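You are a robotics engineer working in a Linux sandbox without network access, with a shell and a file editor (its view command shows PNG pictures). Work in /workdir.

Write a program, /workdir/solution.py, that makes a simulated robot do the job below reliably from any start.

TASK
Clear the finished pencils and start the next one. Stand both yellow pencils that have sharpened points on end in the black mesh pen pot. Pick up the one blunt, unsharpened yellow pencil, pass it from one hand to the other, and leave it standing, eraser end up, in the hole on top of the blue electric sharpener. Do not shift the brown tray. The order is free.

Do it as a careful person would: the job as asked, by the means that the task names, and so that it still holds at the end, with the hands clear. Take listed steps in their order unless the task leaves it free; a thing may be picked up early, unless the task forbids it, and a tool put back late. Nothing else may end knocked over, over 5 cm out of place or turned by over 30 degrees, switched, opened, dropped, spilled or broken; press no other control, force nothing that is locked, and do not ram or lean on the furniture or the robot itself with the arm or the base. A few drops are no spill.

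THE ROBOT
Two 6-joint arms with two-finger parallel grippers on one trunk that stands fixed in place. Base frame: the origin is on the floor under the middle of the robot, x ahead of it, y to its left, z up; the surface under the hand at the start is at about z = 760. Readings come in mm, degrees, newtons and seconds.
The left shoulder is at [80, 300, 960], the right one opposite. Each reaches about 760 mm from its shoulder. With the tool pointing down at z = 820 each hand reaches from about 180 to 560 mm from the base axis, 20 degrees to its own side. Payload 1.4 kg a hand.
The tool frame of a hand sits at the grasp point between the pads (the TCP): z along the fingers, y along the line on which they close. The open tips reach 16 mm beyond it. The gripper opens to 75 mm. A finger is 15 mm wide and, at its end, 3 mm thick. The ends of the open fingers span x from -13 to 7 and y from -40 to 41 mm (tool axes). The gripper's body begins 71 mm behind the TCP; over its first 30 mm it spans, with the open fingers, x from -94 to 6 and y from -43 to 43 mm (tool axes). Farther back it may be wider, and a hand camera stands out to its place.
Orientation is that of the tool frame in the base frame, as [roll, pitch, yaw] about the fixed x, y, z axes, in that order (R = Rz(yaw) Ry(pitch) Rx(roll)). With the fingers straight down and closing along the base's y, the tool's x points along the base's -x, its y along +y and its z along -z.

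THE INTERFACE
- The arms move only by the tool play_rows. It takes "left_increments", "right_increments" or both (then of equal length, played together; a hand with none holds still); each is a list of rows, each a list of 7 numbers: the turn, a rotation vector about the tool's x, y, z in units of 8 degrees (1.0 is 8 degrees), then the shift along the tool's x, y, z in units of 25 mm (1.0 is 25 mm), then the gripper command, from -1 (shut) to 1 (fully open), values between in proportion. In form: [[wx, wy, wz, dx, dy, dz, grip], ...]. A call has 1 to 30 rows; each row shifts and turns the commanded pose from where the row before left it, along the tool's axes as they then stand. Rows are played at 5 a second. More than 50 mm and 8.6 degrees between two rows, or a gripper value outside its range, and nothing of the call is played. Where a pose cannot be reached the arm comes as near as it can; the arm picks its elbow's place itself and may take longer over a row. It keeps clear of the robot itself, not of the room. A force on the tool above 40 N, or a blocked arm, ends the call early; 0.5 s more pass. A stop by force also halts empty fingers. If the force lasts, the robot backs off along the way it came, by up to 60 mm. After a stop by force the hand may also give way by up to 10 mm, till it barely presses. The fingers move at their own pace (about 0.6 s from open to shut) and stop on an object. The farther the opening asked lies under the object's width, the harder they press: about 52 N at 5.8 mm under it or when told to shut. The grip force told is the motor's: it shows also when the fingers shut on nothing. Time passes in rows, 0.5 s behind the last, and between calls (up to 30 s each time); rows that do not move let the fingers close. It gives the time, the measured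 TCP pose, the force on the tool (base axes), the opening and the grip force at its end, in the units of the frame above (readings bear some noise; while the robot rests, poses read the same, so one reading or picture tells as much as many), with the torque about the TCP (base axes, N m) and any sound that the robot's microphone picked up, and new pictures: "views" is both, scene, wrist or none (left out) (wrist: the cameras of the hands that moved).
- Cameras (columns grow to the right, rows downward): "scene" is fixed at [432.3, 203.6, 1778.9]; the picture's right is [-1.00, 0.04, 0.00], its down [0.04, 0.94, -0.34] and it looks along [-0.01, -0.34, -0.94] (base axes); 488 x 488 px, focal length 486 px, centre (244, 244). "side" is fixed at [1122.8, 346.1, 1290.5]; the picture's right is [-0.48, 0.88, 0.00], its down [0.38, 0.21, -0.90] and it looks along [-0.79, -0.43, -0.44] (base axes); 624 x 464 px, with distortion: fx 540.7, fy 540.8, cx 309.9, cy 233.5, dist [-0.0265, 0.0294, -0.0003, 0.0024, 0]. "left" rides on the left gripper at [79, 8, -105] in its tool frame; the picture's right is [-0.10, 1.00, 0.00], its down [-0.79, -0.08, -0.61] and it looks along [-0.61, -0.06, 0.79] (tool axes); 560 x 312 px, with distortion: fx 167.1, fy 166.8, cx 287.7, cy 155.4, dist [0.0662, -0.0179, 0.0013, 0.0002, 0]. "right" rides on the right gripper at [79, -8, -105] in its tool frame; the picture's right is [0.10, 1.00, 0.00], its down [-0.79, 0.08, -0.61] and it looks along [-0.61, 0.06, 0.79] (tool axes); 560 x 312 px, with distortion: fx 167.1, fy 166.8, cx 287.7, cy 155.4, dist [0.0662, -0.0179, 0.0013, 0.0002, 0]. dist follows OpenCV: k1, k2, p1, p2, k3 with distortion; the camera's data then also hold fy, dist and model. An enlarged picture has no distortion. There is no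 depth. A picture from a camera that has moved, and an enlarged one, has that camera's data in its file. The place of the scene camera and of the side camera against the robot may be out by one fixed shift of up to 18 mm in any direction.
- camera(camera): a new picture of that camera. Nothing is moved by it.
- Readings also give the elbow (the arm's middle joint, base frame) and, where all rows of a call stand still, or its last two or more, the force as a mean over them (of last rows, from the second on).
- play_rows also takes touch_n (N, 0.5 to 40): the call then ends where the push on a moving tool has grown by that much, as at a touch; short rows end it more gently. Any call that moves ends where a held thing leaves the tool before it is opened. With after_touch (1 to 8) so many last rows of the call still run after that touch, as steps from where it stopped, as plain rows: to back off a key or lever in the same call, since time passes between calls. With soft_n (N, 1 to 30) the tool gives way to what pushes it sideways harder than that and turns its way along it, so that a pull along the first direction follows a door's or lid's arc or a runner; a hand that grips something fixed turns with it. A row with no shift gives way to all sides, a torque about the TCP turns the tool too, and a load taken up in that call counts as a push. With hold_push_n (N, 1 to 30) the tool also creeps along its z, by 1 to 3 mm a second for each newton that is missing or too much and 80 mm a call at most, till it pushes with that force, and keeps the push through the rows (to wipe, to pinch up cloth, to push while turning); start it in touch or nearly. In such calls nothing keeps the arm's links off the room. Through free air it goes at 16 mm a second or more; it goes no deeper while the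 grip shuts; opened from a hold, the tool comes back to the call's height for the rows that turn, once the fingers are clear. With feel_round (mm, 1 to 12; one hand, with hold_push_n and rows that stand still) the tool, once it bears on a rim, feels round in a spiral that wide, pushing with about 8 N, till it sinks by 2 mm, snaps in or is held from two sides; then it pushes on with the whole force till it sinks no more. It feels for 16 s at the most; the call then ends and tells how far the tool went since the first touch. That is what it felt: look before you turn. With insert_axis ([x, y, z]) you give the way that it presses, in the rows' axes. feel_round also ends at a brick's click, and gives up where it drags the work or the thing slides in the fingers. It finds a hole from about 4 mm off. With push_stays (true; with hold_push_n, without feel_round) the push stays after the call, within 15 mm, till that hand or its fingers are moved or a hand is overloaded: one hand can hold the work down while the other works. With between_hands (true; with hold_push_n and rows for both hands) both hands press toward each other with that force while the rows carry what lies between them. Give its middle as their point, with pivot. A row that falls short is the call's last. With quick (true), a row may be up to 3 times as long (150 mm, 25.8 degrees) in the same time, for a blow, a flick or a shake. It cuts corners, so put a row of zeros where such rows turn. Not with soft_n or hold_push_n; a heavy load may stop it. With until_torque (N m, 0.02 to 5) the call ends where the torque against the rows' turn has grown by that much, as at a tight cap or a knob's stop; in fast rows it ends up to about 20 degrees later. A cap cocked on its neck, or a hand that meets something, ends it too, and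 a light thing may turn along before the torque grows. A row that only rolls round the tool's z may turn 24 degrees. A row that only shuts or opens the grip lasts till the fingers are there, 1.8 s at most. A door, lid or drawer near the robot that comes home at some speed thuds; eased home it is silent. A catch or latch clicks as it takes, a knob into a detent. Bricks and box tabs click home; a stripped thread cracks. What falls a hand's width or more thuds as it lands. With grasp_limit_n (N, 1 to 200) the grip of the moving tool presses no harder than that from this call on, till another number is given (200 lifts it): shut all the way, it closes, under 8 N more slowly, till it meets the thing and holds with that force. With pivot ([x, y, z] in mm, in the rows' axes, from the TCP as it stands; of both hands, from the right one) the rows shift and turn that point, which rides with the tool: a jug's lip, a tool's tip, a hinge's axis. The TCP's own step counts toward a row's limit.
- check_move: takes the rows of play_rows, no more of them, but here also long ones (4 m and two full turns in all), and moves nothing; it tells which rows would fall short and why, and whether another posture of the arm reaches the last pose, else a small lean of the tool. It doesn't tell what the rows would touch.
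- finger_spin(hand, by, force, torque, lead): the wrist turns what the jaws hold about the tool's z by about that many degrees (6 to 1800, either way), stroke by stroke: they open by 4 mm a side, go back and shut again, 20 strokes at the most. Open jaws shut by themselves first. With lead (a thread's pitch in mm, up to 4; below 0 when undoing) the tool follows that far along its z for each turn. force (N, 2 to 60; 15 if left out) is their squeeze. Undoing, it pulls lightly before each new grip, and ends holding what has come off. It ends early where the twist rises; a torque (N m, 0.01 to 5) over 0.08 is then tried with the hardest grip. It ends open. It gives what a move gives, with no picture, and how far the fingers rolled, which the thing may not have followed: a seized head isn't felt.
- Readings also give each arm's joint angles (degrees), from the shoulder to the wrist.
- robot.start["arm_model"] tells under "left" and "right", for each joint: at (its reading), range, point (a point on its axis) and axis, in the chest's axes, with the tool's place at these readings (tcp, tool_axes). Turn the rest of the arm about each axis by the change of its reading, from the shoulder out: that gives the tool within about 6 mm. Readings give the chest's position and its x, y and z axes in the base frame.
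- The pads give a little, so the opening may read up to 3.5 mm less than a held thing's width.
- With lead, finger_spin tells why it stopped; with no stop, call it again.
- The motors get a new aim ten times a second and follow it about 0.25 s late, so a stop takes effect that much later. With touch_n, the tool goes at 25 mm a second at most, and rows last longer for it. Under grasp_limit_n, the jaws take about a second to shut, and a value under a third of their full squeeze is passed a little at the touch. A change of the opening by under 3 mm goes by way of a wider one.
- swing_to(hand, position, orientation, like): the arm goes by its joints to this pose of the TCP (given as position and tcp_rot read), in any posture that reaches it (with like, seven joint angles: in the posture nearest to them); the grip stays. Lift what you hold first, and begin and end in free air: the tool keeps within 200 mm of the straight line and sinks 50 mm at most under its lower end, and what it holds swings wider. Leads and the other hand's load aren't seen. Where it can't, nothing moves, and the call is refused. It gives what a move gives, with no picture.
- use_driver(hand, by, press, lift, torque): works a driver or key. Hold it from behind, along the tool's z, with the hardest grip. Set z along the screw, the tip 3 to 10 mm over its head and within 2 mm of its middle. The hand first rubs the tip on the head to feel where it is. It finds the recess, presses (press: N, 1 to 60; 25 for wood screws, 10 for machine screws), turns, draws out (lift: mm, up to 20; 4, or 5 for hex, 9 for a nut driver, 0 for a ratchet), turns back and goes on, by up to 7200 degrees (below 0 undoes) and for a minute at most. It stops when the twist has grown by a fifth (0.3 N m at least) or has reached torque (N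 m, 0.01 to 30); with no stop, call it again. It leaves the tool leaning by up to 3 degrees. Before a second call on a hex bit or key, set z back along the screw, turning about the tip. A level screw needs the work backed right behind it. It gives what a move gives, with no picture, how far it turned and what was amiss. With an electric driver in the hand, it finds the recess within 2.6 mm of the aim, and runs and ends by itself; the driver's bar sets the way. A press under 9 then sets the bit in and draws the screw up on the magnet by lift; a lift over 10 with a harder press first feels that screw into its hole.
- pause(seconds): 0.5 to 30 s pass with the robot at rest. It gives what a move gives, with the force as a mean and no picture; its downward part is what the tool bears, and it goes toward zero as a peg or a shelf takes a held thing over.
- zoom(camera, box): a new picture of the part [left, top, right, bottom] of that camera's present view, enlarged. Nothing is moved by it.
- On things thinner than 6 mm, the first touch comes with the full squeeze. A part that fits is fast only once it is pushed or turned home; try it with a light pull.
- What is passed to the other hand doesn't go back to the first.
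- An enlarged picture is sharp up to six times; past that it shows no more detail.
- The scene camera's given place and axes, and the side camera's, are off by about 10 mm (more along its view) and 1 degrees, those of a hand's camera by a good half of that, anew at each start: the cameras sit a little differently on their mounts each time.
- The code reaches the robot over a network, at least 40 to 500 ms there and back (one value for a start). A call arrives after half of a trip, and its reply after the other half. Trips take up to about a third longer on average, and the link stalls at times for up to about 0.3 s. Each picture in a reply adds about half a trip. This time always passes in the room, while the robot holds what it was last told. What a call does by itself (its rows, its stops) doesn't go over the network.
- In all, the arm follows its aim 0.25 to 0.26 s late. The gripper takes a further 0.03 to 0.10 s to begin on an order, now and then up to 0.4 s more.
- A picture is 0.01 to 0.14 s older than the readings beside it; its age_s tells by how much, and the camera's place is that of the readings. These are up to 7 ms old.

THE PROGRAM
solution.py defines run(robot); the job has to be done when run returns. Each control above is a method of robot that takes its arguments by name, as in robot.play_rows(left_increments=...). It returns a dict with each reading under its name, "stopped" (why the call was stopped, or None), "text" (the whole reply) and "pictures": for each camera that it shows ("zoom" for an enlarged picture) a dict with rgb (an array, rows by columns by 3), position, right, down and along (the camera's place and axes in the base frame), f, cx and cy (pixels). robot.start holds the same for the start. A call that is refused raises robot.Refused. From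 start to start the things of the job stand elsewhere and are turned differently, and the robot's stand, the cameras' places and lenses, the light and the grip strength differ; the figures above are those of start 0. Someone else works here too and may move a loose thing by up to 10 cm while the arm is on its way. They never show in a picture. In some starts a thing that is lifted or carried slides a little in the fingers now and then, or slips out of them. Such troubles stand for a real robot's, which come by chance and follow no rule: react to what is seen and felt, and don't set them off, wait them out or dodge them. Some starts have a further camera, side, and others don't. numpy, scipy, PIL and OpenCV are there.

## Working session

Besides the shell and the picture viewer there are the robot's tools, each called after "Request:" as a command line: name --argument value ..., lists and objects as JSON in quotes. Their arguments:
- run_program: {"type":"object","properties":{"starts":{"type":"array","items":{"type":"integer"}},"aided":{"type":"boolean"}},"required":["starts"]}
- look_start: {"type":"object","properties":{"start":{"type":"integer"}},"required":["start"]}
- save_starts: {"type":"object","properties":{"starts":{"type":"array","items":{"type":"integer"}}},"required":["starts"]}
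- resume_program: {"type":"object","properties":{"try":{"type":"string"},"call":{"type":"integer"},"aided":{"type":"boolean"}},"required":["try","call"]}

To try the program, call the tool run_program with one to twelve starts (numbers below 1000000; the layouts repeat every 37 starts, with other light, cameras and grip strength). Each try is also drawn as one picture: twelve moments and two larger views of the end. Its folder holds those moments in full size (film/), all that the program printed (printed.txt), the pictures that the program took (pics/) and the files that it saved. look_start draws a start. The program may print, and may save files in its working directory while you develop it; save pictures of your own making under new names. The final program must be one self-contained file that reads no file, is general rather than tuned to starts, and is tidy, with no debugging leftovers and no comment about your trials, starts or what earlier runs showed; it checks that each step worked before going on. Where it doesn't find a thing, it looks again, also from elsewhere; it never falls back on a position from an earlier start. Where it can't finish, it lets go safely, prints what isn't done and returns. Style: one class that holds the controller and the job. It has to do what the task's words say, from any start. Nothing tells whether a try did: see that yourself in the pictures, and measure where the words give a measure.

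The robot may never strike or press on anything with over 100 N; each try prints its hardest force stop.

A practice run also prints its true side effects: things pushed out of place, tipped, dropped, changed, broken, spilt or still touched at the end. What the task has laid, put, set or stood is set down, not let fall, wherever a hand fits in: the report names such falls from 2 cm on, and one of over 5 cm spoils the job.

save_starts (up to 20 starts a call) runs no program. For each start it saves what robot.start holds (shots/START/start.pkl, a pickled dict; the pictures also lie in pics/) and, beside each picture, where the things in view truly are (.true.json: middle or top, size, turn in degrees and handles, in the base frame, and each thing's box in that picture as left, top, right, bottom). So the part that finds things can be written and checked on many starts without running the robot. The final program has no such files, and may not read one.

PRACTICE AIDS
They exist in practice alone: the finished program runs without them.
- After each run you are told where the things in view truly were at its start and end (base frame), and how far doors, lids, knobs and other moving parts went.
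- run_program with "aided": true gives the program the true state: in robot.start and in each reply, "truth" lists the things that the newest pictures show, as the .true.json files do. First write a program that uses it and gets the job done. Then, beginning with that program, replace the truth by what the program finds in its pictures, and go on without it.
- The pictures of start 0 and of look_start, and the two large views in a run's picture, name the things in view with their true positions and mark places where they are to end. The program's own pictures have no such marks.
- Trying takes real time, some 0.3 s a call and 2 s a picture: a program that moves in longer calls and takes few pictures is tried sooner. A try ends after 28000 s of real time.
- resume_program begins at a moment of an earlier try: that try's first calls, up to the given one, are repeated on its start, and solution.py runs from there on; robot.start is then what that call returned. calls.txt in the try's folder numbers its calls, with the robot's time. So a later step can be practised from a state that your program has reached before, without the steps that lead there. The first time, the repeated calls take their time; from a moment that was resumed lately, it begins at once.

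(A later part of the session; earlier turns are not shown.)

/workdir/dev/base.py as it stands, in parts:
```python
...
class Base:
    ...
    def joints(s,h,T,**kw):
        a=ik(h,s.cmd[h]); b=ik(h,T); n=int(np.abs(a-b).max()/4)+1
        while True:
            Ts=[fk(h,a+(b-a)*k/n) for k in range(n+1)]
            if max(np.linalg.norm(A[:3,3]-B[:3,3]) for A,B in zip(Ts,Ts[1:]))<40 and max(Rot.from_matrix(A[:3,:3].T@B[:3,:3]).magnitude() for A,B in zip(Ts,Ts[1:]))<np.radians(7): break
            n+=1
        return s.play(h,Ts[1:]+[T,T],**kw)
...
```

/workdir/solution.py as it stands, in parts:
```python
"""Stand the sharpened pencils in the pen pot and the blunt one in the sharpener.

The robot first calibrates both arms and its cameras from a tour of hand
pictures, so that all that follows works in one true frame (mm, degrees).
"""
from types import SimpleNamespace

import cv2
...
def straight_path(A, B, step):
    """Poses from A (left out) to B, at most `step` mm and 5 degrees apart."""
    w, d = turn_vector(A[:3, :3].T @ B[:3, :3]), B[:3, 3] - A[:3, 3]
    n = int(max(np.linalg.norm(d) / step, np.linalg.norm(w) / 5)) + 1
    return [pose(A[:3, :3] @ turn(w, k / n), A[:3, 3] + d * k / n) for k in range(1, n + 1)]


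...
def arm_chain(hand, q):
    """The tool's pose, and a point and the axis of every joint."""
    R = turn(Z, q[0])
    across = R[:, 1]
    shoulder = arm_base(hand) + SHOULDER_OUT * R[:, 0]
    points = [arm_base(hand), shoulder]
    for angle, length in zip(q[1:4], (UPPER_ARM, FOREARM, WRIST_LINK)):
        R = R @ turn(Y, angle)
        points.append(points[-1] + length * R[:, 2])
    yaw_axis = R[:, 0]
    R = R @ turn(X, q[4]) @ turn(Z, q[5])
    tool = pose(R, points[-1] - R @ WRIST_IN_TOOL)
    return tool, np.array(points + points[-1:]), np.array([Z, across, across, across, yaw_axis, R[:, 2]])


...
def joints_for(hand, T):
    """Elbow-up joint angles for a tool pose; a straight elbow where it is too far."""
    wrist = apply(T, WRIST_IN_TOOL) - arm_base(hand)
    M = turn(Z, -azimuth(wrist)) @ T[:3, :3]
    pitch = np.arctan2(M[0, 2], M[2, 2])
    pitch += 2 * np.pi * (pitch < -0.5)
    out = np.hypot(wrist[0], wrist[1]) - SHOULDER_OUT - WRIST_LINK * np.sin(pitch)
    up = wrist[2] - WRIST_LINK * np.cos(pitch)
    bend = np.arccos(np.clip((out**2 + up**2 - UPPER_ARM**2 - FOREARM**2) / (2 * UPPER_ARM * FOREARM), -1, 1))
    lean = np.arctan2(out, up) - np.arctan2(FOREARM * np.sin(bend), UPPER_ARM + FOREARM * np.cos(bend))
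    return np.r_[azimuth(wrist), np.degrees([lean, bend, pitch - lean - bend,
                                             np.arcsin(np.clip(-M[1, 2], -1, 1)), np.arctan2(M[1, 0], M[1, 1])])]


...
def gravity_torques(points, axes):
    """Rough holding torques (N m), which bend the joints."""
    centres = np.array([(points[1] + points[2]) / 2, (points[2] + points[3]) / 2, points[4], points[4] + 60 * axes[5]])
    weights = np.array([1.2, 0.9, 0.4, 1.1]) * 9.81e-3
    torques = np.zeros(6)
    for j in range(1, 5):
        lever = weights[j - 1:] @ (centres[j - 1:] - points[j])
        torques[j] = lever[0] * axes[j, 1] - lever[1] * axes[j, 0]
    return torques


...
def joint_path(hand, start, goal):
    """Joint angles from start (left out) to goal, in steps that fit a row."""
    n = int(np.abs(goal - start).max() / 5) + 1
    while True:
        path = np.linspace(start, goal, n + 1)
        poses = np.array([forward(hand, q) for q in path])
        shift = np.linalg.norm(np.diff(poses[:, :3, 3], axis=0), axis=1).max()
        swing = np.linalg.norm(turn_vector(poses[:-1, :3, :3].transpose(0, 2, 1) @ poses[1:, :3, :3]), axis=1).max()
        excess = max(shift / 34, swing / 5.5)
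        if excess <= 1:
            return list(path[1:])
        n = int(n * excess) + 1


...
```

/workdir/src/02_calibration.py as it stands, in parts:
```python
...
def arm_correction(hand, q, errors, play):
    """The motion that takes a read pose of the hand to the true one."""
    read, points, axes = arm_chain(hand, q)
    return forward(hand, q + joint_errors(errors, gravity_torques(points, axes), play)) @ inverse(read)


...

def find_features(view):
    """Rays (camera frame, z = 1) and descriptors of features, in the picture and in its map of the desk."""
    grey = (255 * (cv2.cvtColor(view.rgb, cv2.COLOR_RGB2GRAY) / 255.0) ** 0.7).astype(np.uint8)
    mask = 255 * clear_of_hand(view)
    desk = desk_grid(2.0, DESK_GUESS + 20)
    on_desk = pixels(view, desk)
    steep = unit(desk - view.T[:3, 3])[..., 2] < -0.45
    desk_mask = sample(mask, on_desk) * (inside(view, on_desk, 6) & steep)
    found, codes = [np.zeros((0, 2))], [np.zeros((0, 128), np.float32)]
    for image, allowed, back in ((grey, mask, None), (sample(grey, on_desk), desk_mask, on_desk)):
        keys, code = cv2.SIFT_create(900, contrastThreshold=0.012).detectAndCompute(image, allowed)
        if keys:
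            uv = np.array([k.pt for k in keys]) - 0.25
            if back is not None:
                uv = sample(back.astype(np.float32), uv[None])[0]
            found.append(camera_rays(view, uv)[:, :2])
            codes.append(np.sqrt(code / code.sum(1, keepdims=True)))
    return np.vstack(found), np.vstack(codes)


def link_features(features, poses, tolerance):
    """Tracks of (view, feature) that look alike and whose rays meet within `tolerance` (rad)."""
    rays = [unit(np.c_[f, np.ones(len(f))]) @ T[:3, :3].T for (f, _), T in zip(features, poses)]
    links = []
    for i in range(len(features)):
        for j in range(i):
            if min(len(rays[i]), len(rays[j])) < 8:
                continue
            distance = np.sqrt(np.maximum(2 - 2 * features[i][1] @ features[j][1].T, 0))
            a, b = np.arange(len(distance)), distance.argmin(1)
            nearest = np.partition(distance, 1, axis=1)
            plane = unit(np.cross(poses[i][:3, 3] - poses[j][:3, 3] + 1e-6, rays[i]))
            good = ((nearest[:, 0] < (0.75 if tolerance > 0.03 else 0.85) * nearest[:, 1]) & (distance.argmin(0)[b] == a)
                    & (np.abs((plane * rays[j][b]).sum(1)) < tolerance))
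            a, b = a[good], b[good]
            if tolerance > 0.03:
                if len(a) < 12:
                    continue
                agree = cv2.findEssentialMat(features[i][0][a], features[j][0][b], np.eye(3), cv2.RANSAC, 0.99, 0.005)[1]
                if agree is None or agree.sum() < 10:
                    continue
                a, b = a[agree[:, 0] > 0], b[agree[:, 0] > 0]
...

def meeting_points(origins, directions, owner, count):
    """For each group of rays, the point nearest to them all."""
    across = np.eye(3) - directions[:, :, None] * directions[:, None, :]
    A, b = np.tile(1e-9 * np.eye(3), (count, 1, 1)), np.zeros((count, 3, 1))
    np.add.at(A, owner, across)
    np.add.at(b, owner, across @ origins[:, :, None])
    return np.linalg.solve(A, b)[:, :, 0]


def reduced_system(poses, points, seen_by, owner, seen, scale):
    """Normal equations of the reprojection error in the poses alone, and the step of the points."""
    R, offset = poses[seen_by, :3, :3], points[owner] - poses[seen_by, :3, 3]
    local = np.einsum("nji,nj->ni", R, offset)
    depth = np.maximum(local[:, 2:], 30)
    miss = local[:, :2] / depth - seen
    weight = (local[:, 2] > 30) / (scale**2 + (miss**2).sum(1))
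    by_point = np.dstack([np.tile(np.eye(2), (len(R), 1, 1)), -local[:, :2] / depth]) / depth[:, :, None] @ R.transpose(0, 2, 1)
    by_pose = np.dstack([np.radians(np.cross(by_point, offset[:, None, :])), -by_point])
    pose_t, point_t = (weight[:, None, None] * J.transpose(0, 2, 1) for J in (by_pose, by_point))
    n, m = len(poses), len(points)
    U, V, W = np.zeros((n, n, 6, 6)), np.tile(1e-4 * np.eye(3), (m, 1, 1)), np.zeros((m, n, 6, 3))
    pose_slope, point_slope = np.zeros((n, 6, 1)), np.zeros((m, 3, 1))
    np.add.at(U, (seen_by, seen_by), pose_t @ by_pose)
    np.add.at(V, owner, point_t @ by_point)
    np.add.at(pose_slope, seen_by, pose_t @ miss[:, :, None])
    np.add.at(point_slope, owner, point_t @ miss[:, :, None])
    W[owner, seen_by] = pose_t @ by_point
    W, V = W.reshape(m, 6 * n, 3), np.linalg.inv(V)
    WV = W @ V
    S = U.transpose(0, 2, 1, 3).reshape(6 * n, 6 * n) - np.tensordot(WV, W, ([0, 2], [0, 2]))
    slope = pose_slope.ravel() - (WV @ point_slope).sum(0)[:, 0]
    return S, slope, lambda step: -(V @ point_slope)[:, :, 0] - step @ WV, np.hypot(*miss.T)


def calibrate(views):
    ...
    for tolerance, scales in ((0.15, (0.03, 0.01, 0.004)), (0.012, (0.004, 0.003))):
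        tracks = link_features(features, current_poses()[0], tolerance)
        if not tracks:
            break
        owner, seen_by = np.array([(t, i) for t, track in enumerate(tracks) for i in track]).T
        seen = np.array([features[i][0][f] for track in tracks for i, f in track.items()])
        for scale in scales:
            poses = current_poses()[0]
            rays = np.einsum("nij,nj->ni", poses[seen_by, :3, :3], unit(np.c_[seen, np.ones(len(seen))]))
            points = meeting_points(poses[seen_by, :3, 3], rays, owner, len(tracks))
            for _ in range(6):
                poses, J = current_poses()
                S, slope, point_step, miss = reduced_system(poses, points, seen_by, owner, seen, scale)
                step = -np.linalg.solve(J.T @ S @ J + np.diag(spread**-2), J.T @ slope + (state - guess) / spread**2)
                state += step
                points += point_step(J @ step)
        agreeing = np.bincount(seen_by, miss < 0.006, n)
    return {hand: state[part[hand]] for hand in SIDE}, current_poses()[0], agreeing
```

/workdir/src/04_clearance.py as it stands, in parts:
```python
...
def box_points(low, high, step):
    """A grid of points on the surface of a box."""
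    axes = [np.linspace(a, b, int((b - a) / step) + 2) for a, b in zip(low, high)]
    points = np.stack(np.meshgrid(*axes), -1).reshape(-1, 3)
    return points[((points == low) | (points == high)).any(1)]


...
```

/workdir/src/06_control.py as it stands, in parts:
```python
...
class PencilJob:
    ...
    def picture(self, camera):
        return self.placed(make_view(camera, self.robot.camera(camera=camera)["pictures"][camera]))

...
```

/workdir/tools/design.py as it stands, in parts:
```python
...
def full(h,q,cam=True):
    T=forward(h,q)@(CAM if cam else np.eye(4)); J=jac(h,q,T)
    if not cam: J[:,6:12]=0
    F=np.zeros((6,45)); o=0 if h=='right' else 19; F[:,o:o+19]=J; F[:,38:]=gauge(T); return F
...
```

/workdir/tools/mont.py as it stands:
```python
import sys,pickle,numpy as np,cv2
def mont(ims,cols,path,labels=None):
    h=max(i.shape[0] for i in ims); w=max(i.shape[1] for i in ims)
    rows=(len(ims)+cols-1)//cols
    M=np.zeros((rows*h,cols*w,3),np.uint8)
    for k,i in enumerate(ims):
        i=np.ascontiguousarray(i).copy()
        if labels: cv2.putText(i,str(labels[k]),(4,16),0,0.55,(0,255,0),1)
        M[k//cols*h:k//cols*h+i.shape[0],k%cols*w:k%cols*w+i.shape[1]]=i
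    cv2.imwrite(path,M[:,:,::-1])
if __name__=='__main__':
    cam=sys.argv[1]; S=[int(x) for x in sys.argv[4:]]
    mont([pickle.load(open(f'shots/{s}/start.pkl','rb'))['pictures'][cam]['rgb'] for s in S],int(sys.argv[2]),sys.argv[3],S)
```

View /workdir/view/a.png

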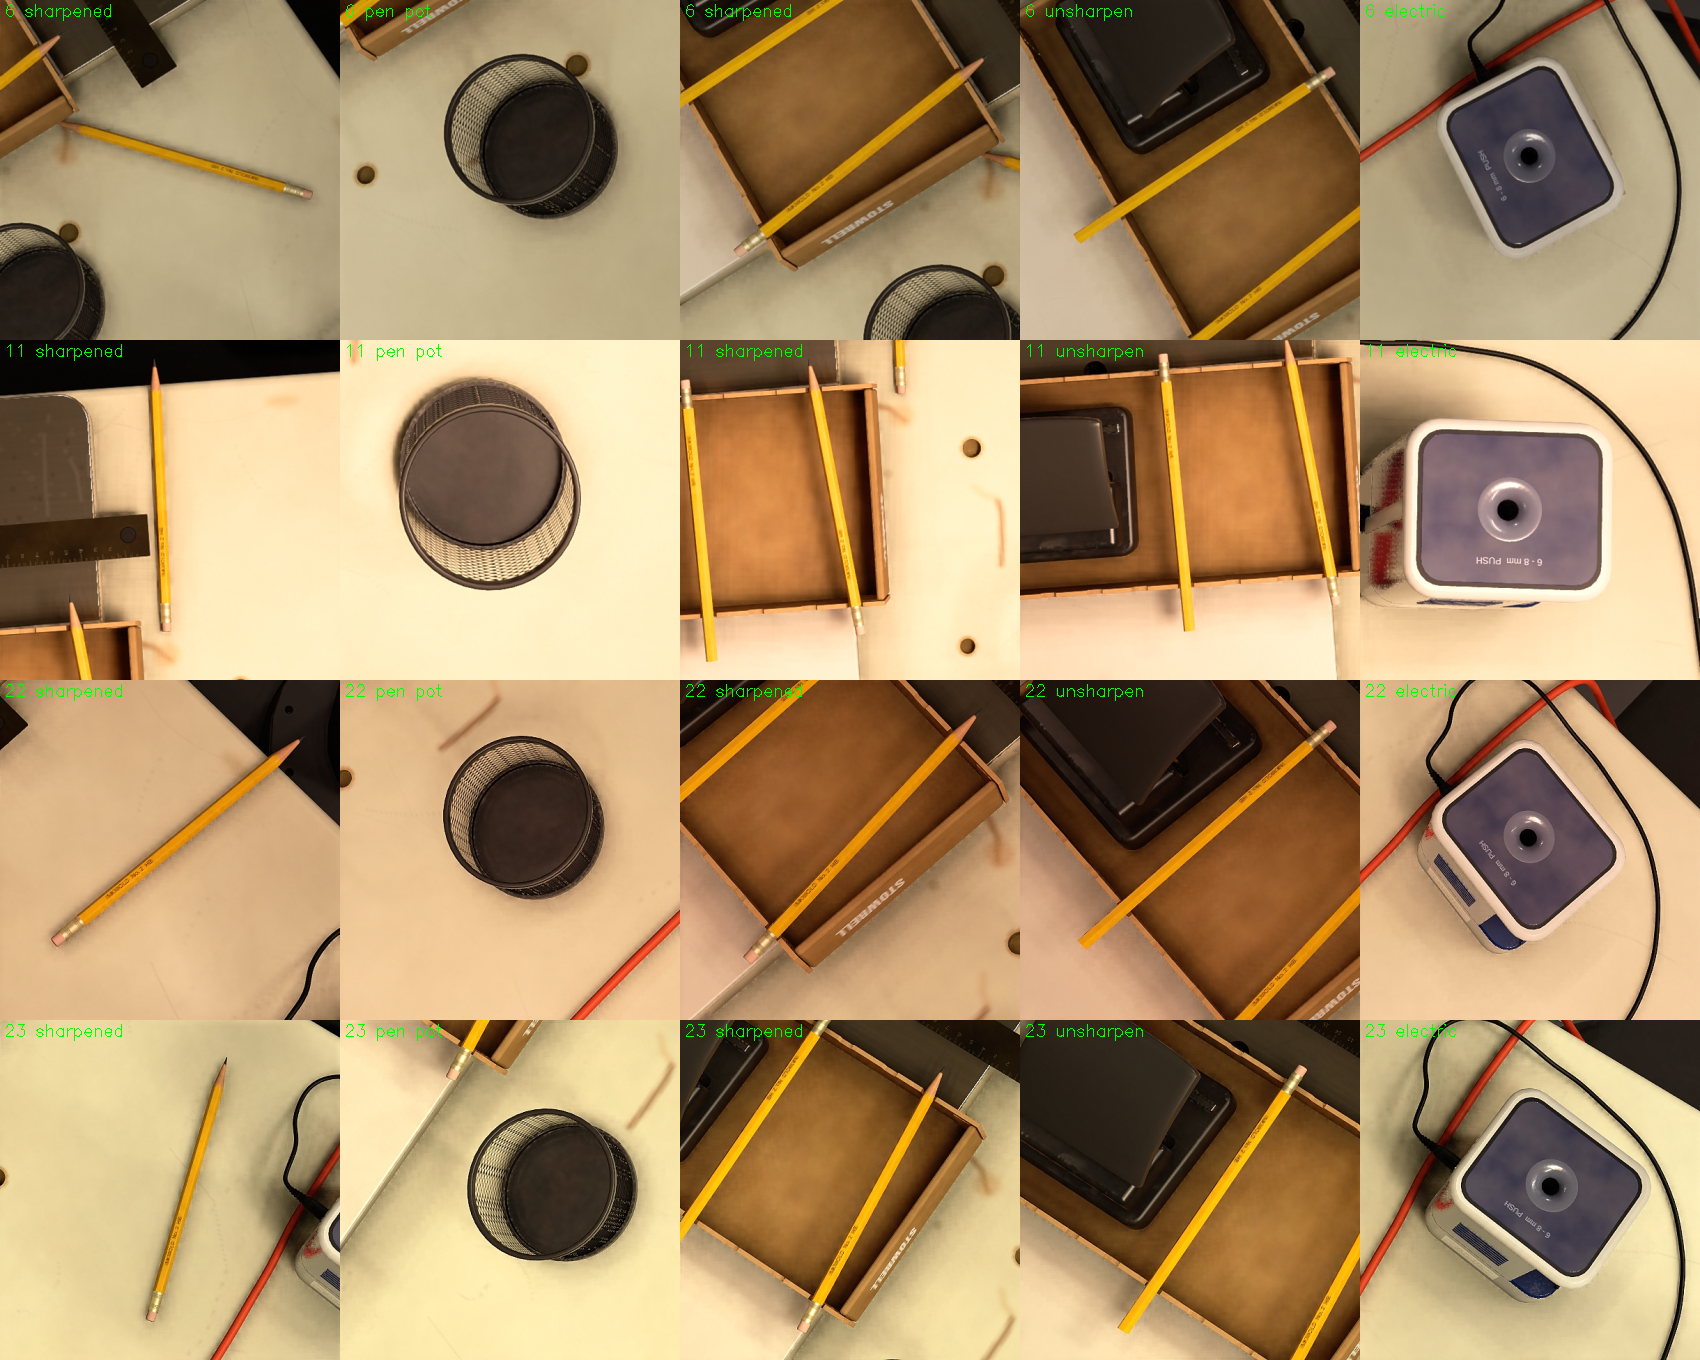

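View /workdir/view/b.png

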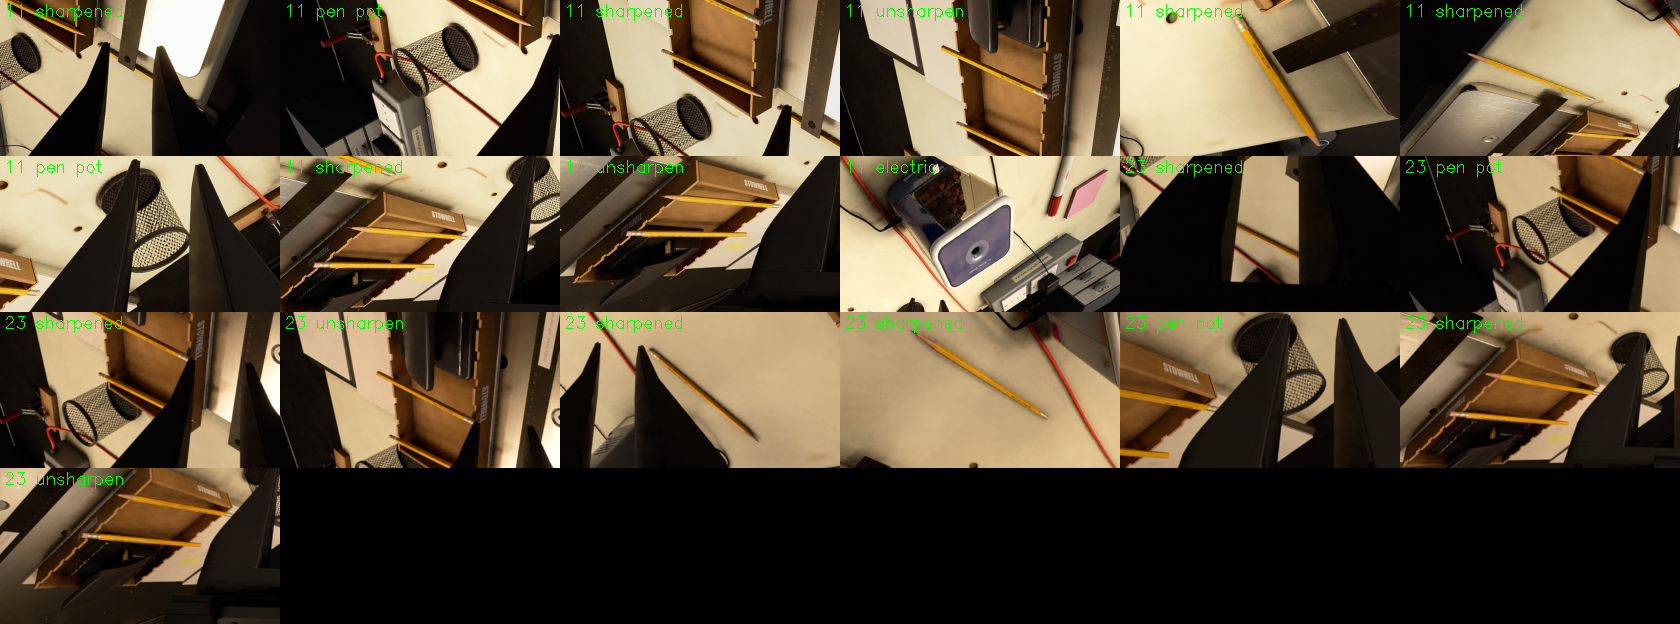

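```bash
cd /workdir; cat > src/01_geometry.py <<'E'
"""Stand the sharpened pencils in the pen pot and the blunt one in the sharpener.

The robot first calibrates its arms and cameras from a tour of hand pictures,
so that all that follows works in one true frame (mm, degrees). Then it looks
at the desk, moves one pencil, and looks again, until nothing is left to do.
Poses are 4 x 4 matrices; a pencil is the pair of its ends, eraser first.
"""
from itertools import product
from types import SimpleNamespace

import cv2
import numpy as np
from scipy import ndimage
from scipy.optimize import least_squares
from scipy.spatial import cKDTree
from scipy.spatial.transform import Rotation

# The robot. Joints: azimuth, shoulder, elbow, wrist pitch, wrist yaw, roll.
SIDE = {"left": 1, "right": -1}
OTHER = {"left": "right", "right": "left"}
UPPER_ARM, FOREARM, WRIST_LINK, SHOULDER_OUT = 264.0, 252.24, 74.0, 20.0
WRIST_IN_TOOL = np.array([-44.0, 0.0, -166.3])
JOINT_LOW = np.array([-100.0, -80.0, 10.0, -68.0, -80.0, -111.0])
JOINT_HIGH = np.array([100.0, 110.0, 152.0, 96.0, 80.0, 111.0])
BACKLASH = 0.16
FRICTION = np.array([0.19, 0.55, 0.5, 0.32, 0.26, 0.34])
FULL_OPENING = 75.0
FINGER_TIP = 16.0

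# The desk and the things on it; heights are over the desk.
WORK_AREA = ((200.0, 960.0), (-560.0, 560.0))
CELL = 2.0
DESK = 760.0
PENCIL_LENGTH, PENCIL_RADIUS, BARE_END = 190.0, 3.7, 20.0
POT_RADIUS, POT_HEIGHT, POT_FLOOR = 39.0, 94.0, 4.0
SHARPENER_RADIUS, SHARPENER_HEIGHT, HOLE_DEPTH = 60.0, 160.0, 48.0
CLUTTER_HEIGHT, TRAY_HEIGHT, PUNCH_HEIGHT = 26.0, 58.0, 102.0

X, Y, Z = np.eye(3)


# ---------------------------------------------------------------- geometry

def norm(v):
    return np.linalg.norm(v, axis=-1)


def unit(v):
    return v / np.maximum(norm(v), 1e-12)[..., None]


def turn(axis, degrees):
    v = np.asarray(axis, float) * np.asarray(degrees, float)[..., None]
    return Rotation.from_rotvec(v.reshape(-1, 3), degrees=True).as_matrix().reshape(*v.shape, 3)


def turn_vector(R):
    return Rotation.from_matrix(R).as_rotvec(degrees=True)


def pose(R, p):
    T = np.zeros(np.broadcast_shapes(np.shape(R)[:-2], np.shape(p)[:-1]) + (4, 4))
    T[..., :3, :3], T[..., :3, 3], T[..., 3, 3] = R, p, 1
    return T


def spin(axis, degrees):
    return pose(turn(axis, degrees), np.zeros(3))


def small_pose(v):
    return pose(turn(v[:3], 1.0), v[3:6])


def frame(x, y, origin):
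    """The pose with this x axis, and its y axis as near to `y` as can be."""
    x = unit(x)
    z = unit(np.cross(x, y))
    return pose(np.stack(np.broadcast_arrays(x, np.cross(z, x), z), -1), origin)


def inverse(T):
    return np.linalg.inv(T)


def apply(T, points):
    points = np.asarray(points, float)
    if points.ndim == 1:
        return T[..., :3, :3] @ points + T[..., :3, 3]
    return points @ np.swapaxes(T[..., :3, :3], -1, -2) + T[..., None, :3, 3]


def shifted(T, shift):
    return pose(T[..., :3, :3], T[..., :3, 3] + shift)


def heading(degrees):
    a = np.radians(degrees)
    return np.stack([np.cos(a), np.sin(a), np.zeros_like(a)], -1)


def azimuth(v):
    return np.degrees(np.arctan2(v[..., 1], v[..., 0]))


def angle_between(a, b):
    return np.degrees(np.arccos(np.clip((unit(a) * unit(b)).sum(-1), -1, 1)))


def combinations(*values):
    """One array for each list of values; together they run through all combinations."""
    return [a.ravel().astype(float) for a in np.meshgrid(*values, indexing="ij")]


def direction(ends):
    return unit(ends[..., 1, :] - ends[..., 0, :])


def points_along(ends, count):
    return np.linspace(ends[..., 0, :], ends[..., 1, :], count, axis=-2)


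def distance_to_segment(points, ends):
    along = np.clip((points - ends[0]) @ direction(ends), 0, norm(ends[1] - ends[0]))
    return norm(points - ends[0] - along[..., None] * direction(ends))


def straight_path(A, B, step):
    """Poses from A (left out) to B, at most `step` mm and 5 degrees apart."""
    w, d = turn_vector(A[:3, :3].T @ B[:3, :3]), B[:3, 3] - A[:3, 3]
    share = np.linspace(0, 1, int(max(norm(d) / step, norm(w) / 5)) + 2)[1:]
    return pose(A[:3, :3] @ turn(w, share), A[:3, 3] + d * share[:, None])


# -------------------------------------------------------------- kinematics

def arm_base(hand):
    return np.array([60.0, 300.0 * SIDE[hand], 960.0])


def mirrored(hand, q):
    """Joint angles of the right arm, carried over to this one."""
    return np.array(q, float) * (1 if hand == "right" else np.array([-1, 1, 1, 1, -1, -1]))


def arm_chain(hand, q):
    """The tool's pose, and a point and the axis of every joint."""
    R = turn(Z, q[..., 0])
    across = R[..., 1]
    points = [arm_base(hand) + 0 * across, arm_base(hand) + SHOULDER_OUT * R[..., 0]]
    for joint, length in ((1, UPPER_ARM), (2, FOREARM), (3, WRIST_LINK)):
        R = R @ turn(Y, q[..., joint])
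        points.append(points[-1] + length * R[..., 2])
    yaw_axis = R[..., 0]
    R = R @ turn(X, q[..., 4]) @ turn(Z, q[..., 5])
    axes = [Z + 0 * across, across, across, across, yaw_axis, R[..., 2]]
    return pose(R, points[-1] - R @ WRIST_IN_TOOL), np.stack(points + points[-1:], -2), np.stack(axes, -2)


def forward(hand, q):
    return arm_chain(hand, q)[0]


def joints_for(hand, T):
    """Elbow-up joint angles for a tool pose; a straight elbow where it is too far."""
    wrist = apply(T, WRIST_IN_TOOL) - arm_base(hand)
    M = turn(Z, -azimuth(wrist)) @ T[..., :3, :3]
    pitch = np.arctan2(M[..., 0, 2], M[..., 2, 2])
    pitch = pitch + 2 * np.pi * (pitch < -0.5)
    out = norm(wrist[..., :2]) - SHOULDER_OUT - WRIST_LINK * np.sin(pitch)
    up = wrist[..., 2] - WRIST_LINK * np.cos(pitch)
    bend = np.arccos(np.clip((out**2 + up**2 - UPPER_ARM**2 - FOREARM**2) / (2 * UPPER_ARM * FOREARM), -1, 1))
    lean = np.arctan2(out, up) - np.arctan2(FOREARM * np.sin(bend), UPPER_ARM + FOREARM * np.cos(bend))
    yaw, roll = np.arcsin(np.clip(-M[..., 1, 2], -1, 1)), np.arctan2(M[..., 1, 0], M[..., 1, 1])
    return np.degrees(np.stack([np.radians(azimuth(wrist)), lean, bend, pitch - lean - bend, yaw, roll], -1))


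def joint_room(q):
    """Degrees left to the nearest joint limit, where a straight elbow counts half; below zero out of range."""
    return np.minimum((q - JOINT_LOW) * [1, 1, 0.5, 1, 1, 1], JOINT_HIGH - q).min(-1)


def gravity_torques(points, axes):
    """Rough holding torques (N m), which bend the joints."""
    centres = np.array([(points[1] + points[2]) / 2, (points[2] + points[3]) / 2, points[4], points[4] + 60 * axes[5]])
    weights = np.array([1.2, 0.9, 0.4, 1.1]) * 9.81e-3
    torques = np.zeros(6)
    for j in range(1, 5):
        lever = weights[j - 1:] @ (centres[j - 1:] - points[j])
        torques[j] = lever[0] * axes[j, 1] - lever[1] * axes[j, 0]
    return torques


def joint_path(hand, start, goal):
    """Joint angles from start (left out) to goal, in steps that fit a row."""
    n = int(np.abs(goal - start).max() / 5) + 1
    while True:
        path = np.linspace(start, goal, n + 1)
        poses = forward(hand, path)
        steps = inverse(poses[:-1]) @ poses[1:]
        excess = max(norm(steps[:, :3, 3]).max() / 34, norm(turn_vector(steps[:, :3, :3])).max() / 5.5)
        if excess <= 1:
            return path[1:]
        n = int(n * excess) + 1


# ------------------------------------------------------- the robot's shape

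def box_points(low, high, step):
    """A grid of points on the surface of a box."""
    points = np.stack(combinations(*(np.linspace(a, b, int((b - a) / step) + 2) for a, b in zip(low, high))), -1)
    return points[((points == low) | (points == high)).any(1)]


def ring_points(centre, radius, count):
    """Points of a level circle."""
    return np.asarray(centre)[..., None, :] + radius * heading(np.arange(count) * 360 / count)


FINGER = np.array([(x, y, z) for z, back, thickness in ((16, -13, 3), (8, -20, 4), (0, -27, 6), (-10, -35, 8), (-28, -50, 15),
                                                        (-40, -67, 22), (-53, -98, 33), (-66, -98, 33))
                   for x in np.linspace(back, 7, int((7 - back) / 12) + 2) for y in (0, thickness)])
PALM = box_points((-94, -43, -100), (6, 43, -66), 20)
MOTOR = ring_points([(-44, 0, z) for z in range(-195, -100, 20)], 31, 8).reshape(-1, 3)
CAMERA_BODY = np.vstack([box_points((74, -20, -134), (102, 20, -104), 15), box_points((-15, -10, -127), (74, 10, -115), 20)])
LINK_RADIUS = 40.0


def finger_points(opening):
    finger = FINGER + opening / 2 * Y
    return [finger, finger * [1, -1, 1]]


def hand_points(opening):
    return np.vstack([*finger_points(opening), PALM, MOTOR, CAMERA_BODY])


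def link_segments(hand, q):
    """The middle lines of upper arm, forearm, wrist link and the wrist's motor."""
    _, points, axes = arm_chain(hand, q)
    motor_end = points[..., 4:5, :] - 70 * axes[..., 4:5, :]
    line = np.concatenate([points[..., 1:5, :], motor_end], -2)
    return np.stack([line[..., :-1, :], line[..., 1:, :]], -2)


E
cat > src/02_pictures.py <<'E'
# ---------------------------------------------------------------- pictures

def make_view(camera, picture):
    """A picture with its lens and the camera's pose as the robot gives it."""
    axes = Rotation.from_matrix(np.column_stack([picture["right"], picture["down"], picture["along"]]))
    given = pose(axes.as_matrix(), picture["position"])
    K = np.array([[picture["f"], 0, picture["cx"] - 0.5], [0, picture.get("fy", picture["f"]), picture["cy"] - 0.5], [0, 0, 1]])
    rgb = np.ascontiguousarray(picture["rgb"][..., :3])
    return SimpleNamespace(camera=camera, rgb=rgb, K=K, dist=np.array(picture.get("dist", np.zeros(5)), float), given=given, T=given,
                           grey=rgb.mean(2, dtype=np.float32), yellow=rgb @ np.float32([-0.5, 1.5, -1.3]))


def pixels(view, points):
    """Where points of the room lie in a picture; far outside it if they are behind the camera."""
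    local = apply(inverse(view.T), points)
    flat = np.clip(local[..., :2] / np.maximum(local[..., 2:], 1e-3), -50, 50)
    r2 = np.minimum((flat**2).sum(-1, keepdims=True), 4.0)
    k1, k2, p1, p2, _ = view.dist
    flat = flat * (1 + k1 * r2 + k2 * r2**2 + 2 * (flat @ [p2, p1])[..., None]) + r2 * [p2, p1]
    return flat * view.K[[0, 1], [0, 1]] + view.K[:2, 2]


def camera_rays(view, uv):
    uv = np.asarray(uv, float)
    flat = cv2.undistortPointsIter(uv.reshape(-1, 1, 2), view.K, view.dist, None, None, (cv2.TERM_CRITERIA_COUNT, 20, 0))
    return np.c_[flat[:, 0], np.ones(len(flat))].reshape(*uv.shape[:-1], 3)


def eye(view):
    return view.T[:3, 3]


def rays(view, uv):
    return unit(camera_rays(view, uv)) @ view.T[:3, :3].T


def at_height(view, points, height):
    """Points slid along their lines of sight to another height."""
    sight = points - eye(view)
    return eye(view) + sight * ((height - eye(view)[2]) / np.minimum(sight[..., 2], -1e-3))[..., None]


def sample(image, uv, outside=None):
    """An image's values at fractional pixels; beyond its border `outside`, or else the border's own."""
    flat = np.asarray(uv, np.float32).reshape(-1, 2)
    table = np.resize(flat, (len(flat) // 1024 + 1, 1024, 2))
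    border = cv2.BORDER_REPLICATE if outside is None else cv2.BORDER_CONSTANT
    values = cv2.remap(image, table, None, cv2.INTER_LINEAR, borderMode=border, borderValue=outside or 0)
    return values.reshape(-1, *image.shape[2:])[:len(flat)].reshape(*np.shape(uv)[:-1], *image.shape[2:])


def visible(view, points):
    """Whether points lie in the part of a picture that the robot leaves clear."""
    return sample(view.clear, pixels(view, points), 0) > 250


def clear_part(view, arms):
    """255 where a picture shows no arm; `arms` gives each one's joint angles and opening."""
    mask = np.full(view.grey.shape, 255, np.uint8)
    corners = box_points([-0.8 * LINK_RADIUS] * 3, [0.8 * LINK_RADIUS] * 3, 100)
    for hand, (q, opening) in arms.items():
        parts = [apply(forward(hand, q), part) for part in (*finger_points(opening), PALM, MOTOR, CAMERA_BODY)]
        parts += [(ends[:, None] + corners).reshape(-1, 3) for ends in link_segments(hand, q)]
        for part in parts[:3] if hand == view.camera else parts:
            depth = apply(inverse(view.T), part)[:, 2]
            if depth.max() > 20:
                outline = cv2.convexHull(pixels(view, part[depth > 20]).astype(np.int32))
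                cv2.fillPoly(mask, [outline], 0)
                cv2.polylines(mask, [outline], True, 0, int(7 * view.K[0, 0] / np.median(depth[depth > 20])) + 1)
    return mask


def desk_grid(height):
    """Points of a level plane over the work area, laid out as a picture seen from above."""
    x, y = np.meshgrid(*(np.arange(low, high, CELL) for low, high in WORK_AREA), indexing="ij")
    return np.dstack([x, y, np.full(x.shape, DESK + height)])


def grid_cells(points):
    """The cells of the desk grid under points, as indices."""
    return tuple(np.clip(np.rint((points[..., k] - low) / CELL), 0, (high - low) / CELL - 1).astype(int)
                 for k, (low, high) in enumerate(WORK_AREA))


def meeting_points(origins, directions, owner, count):
    """For each group of rays, the point nearest to them all."""
    across = np.eye(3) - directions[:, :, None] * directions[:, None, :]
    A, b = np.tile(1e-9 * np.eye(3), (count, 1, 1)), np.zeros((count, 3, 1))
    np.add.at(A, owner, across)
    np.add.at(b, owner, across @ origins[:, :, None])
    return np.linalg.solve(A, b)[:, :, 0]


E
git init -q 2>/dev/null; mv src/02_calibration.py src/03_calibration.py; rm src/03_pictures.py src/04_clearance.py
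python3 - <<'E'
s=open('/workdir/src/03_calibration.py').read()
a=s.index("def find_features"); b=s.index("def link_features")
s=s[:a]+'''def find_features(view):
    """Rays (camera frame, z = 1) and descriptors of features, in the picture and in its map of the desk."""
    grey = (255 * (view.grey / 255) ** 0.7).astype(np.uint8)
    mask = cv2.erode(view.clear, np.ones((9, 9)), borderValue=0)
    desk = desk_grid(20)
    on_desk = pixels(view, desk).astype(np.float32)
    desk_mask = sample(mask, on_desk, 0) * (unit(desk - eye(view))[..., 2] < -0.45)
    found, codes = [np.zeros((0, 2))], [np.zeros((0, 128), np.float32)]
    for image, allowed, back in ((grey, mask, None), (sample(grey, on_desk), desk_mask, on_desk)):
        keys, code = cv2.SIFT_create(900, contrastThreshold=0.012).detectAndCompute(image, allowed)
        if keys:
            uv = np.array([k.pt for k in keys]) - 0.25
            found.append(camera_rays(view, uv if back is None else sample(back, uv))[:, :2])
            codes.append(np.sqrt(code / code.sum(1, keepdims=True)))
    return np.vstack(found), np.vstack(codes)


'''+s[b:]
a=s.index("def meeting_points"); b=s.index("def reduced_system")
s=s[:a]+s[b:]
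s=s.replace("    rays = [unit(np.c_[f, np.ones(len(f))])","    sights = [unit(np.c_[f, np.ones(len(f))])").replace("len(rays[i]), len(rays[j])","len(sights[i]), len(sights[j])").replace("1e-6, rays[i]","1e-6, sights[i]").replace("plane * rays[j]","plane * sights[j]").replace("rays = np.einsum","sights = np.einsum").replace("3], rays, owner","3], sights, owner")
open('/workdir/src/03_calibration.py','w').write(s)
E
cat > .gitignore <<'E'
runs/
shots/
view/
pics/
start0/
E
cat > tools/lib.py <<'E'
import sys,pickle,glob,time,os
for f in sorted(glob.glob('/workdir/src/0[1-5]*.py')): exec(compile(open(f).read(),f,'exec'))
sys.path.insert(0,'/workdir/tools')
from mont import mont
np.set_printoptions(suppress=True,linewidth=170,precision=1)
DATA=(2,6,10,11,16,22,23,31)
def revive(d):
    v=SimpleNamespace(**d); v.grey=v.rgb.mean(2,dtype=np.float32); v.yellow=v.rgb@np.float32([-0.5,1.5,-1.3]); return v
def load(run):
    d=run if os.path.isdir(str(run)) else glob.glob(f'/workdir/runs/{run}*')[0]
    log,E,truth=pickle.load(open(d+'/log.pkl','rb'))[:3]
    out=[]
    for t,v,tools,tr in log:
        v=revive(v)
        arms={h:(mirrored(h,(-40,-5,75,70,0,0)),20) for h in SIDE}
        if v.camera in SIDE: arms[v.camera]=(joints_for(v.camera,arm_correction(v.camera,v.q,E[v.camera],v.play)@forward(v.camera,v.q)),v.opening)
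        v.clear=clear_part(v,arms); out.append((t,v))
    return out,E,truth
def true_pencils(tr): return [(t['name'],np.array(t['centre'])+np.outer([-95,95],heading(t['yaw']))) for t in tr if t['name'].endswith('sharpened pencil')]
def poly(im,uv,col=(0,255,0)):
    cv2.polylines(im,[(np.clip(np.asarray(uv),-3e3,3e3)*8).astype(np.int32)],False,col,1,cv2.LINE_AA,3)
def outlined(v):
    im=v.rgb.copy(); im[cv2.morphologyEx(v.clear,cv2.MORPH_GRADIENT,np.ones((2,2)))>0]=(0,255,255); return im
E
cat > tools/t1.py <<'E'
exec(open('/workdir/tools/lib.py').read())
log,E,tr=load('runs/006_start11')
ims=[]
for t,v in log[:33]:
    im=outlined(v)
    for n,p in true_pencils(tr): poly(im,pixels(v,points_along(p,10)))
    ims.append(im)
mont([ims[i] for i in (17,19,21,23,25,27,29,31,4)],3,'view/a.png')
for s in DATA:
    log,E,tr=load(f'runs/006_start{s}'); print(s,E['left'][:12].round(1).tolist(),E['right'][:12].round(1).tolist())
E
OMP_NUM_THREADS=1 python3 tools/t1.py
```

```text
2 [-0.3, 0.2, -0.0, 0.4, -0.9, -1.0, -0.1, 0.3, 0.1, 6.2, -1.3, 5.4] [-0.6, 0.1, 0.1, 0.5, -2.1, 2.1, 0.0, -0.4, -0.2, -3.5, 0.1, -2.8]
6 [-0.4, 0.5, -0.3, 0.2, 1.7, -0.7, 0.2, -0.4, -0.6, 4.3, -4.9, 2.9] [-0.2, 0.3, -0.1, 2.3, 2.1, -1.1, 0.0, 0.4, 0.1, 4.3, -4.0, 10.2]
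10 [1.5, 0.1, -0.9, 2.7, 2.0, 1.6, 0.2, 0.1, 0.5, 3.2, 1.3, -9.2] [0.4, -0.2, -0.7, 0.2, -1.1, 0.6, -0.0, 0.1, -0.0, 5.9, -1.9, 1.3]
11 [-2.0, 0.4, -0.7, 0.3, -2.0, 1.2, -0.2, 0.0, 0.1, 2.5, 2.9, 0.6] [-1.0, 0.7, -1.2, 3.2, 1.1, 1.5, 0.1, 0.2, 0.4, -3.1, -7.8, 4.2]
16 [0.5, 0.2, -0.6, 1.9, 1.9, 3.1, -0.4, -0.1, 0.1, -2.2, -1.2, -0.4] [0.3, 0.2, -0.7, 1.3, 0.7, 0.4, -0.2, -0.1, -0.1, 0.1, 1.7, 1.6]
22 [-0.7, 0.3, -0.5, 1.3, 0.4, -1.7, 0.2, 0.6, 0.4, 1.3, -1.2, -3.0] [-1.6, 0.0, -0.4, 2.9, -2.2, 0.5, -0.3, 0.1, -0.2, -0.4, -0.5, -3.8]
23 [0.8, 0.4, -0.5, 2.4, -0.2, 2.4, 0.3, 0.2, 0.1, 1.9, 2.1, -5.5] [1.6, 0.0, -0.4, -0.2, 2.1, 3.4, -0.1, 0.5, 0.3, -1.5, -0.4, -7.1]
31 [-2.2, 0.4, -0.8, -0.6, -1.0, 2.4, 0.1, -0.0, 0.2, 2.4, -2.0, -0.2] [-1.6, 0.3, -0.6, 2.8, 0.3, -1.2, -0.1, -0.1, 0.2, -3.6, -5.9, -5.4]
```

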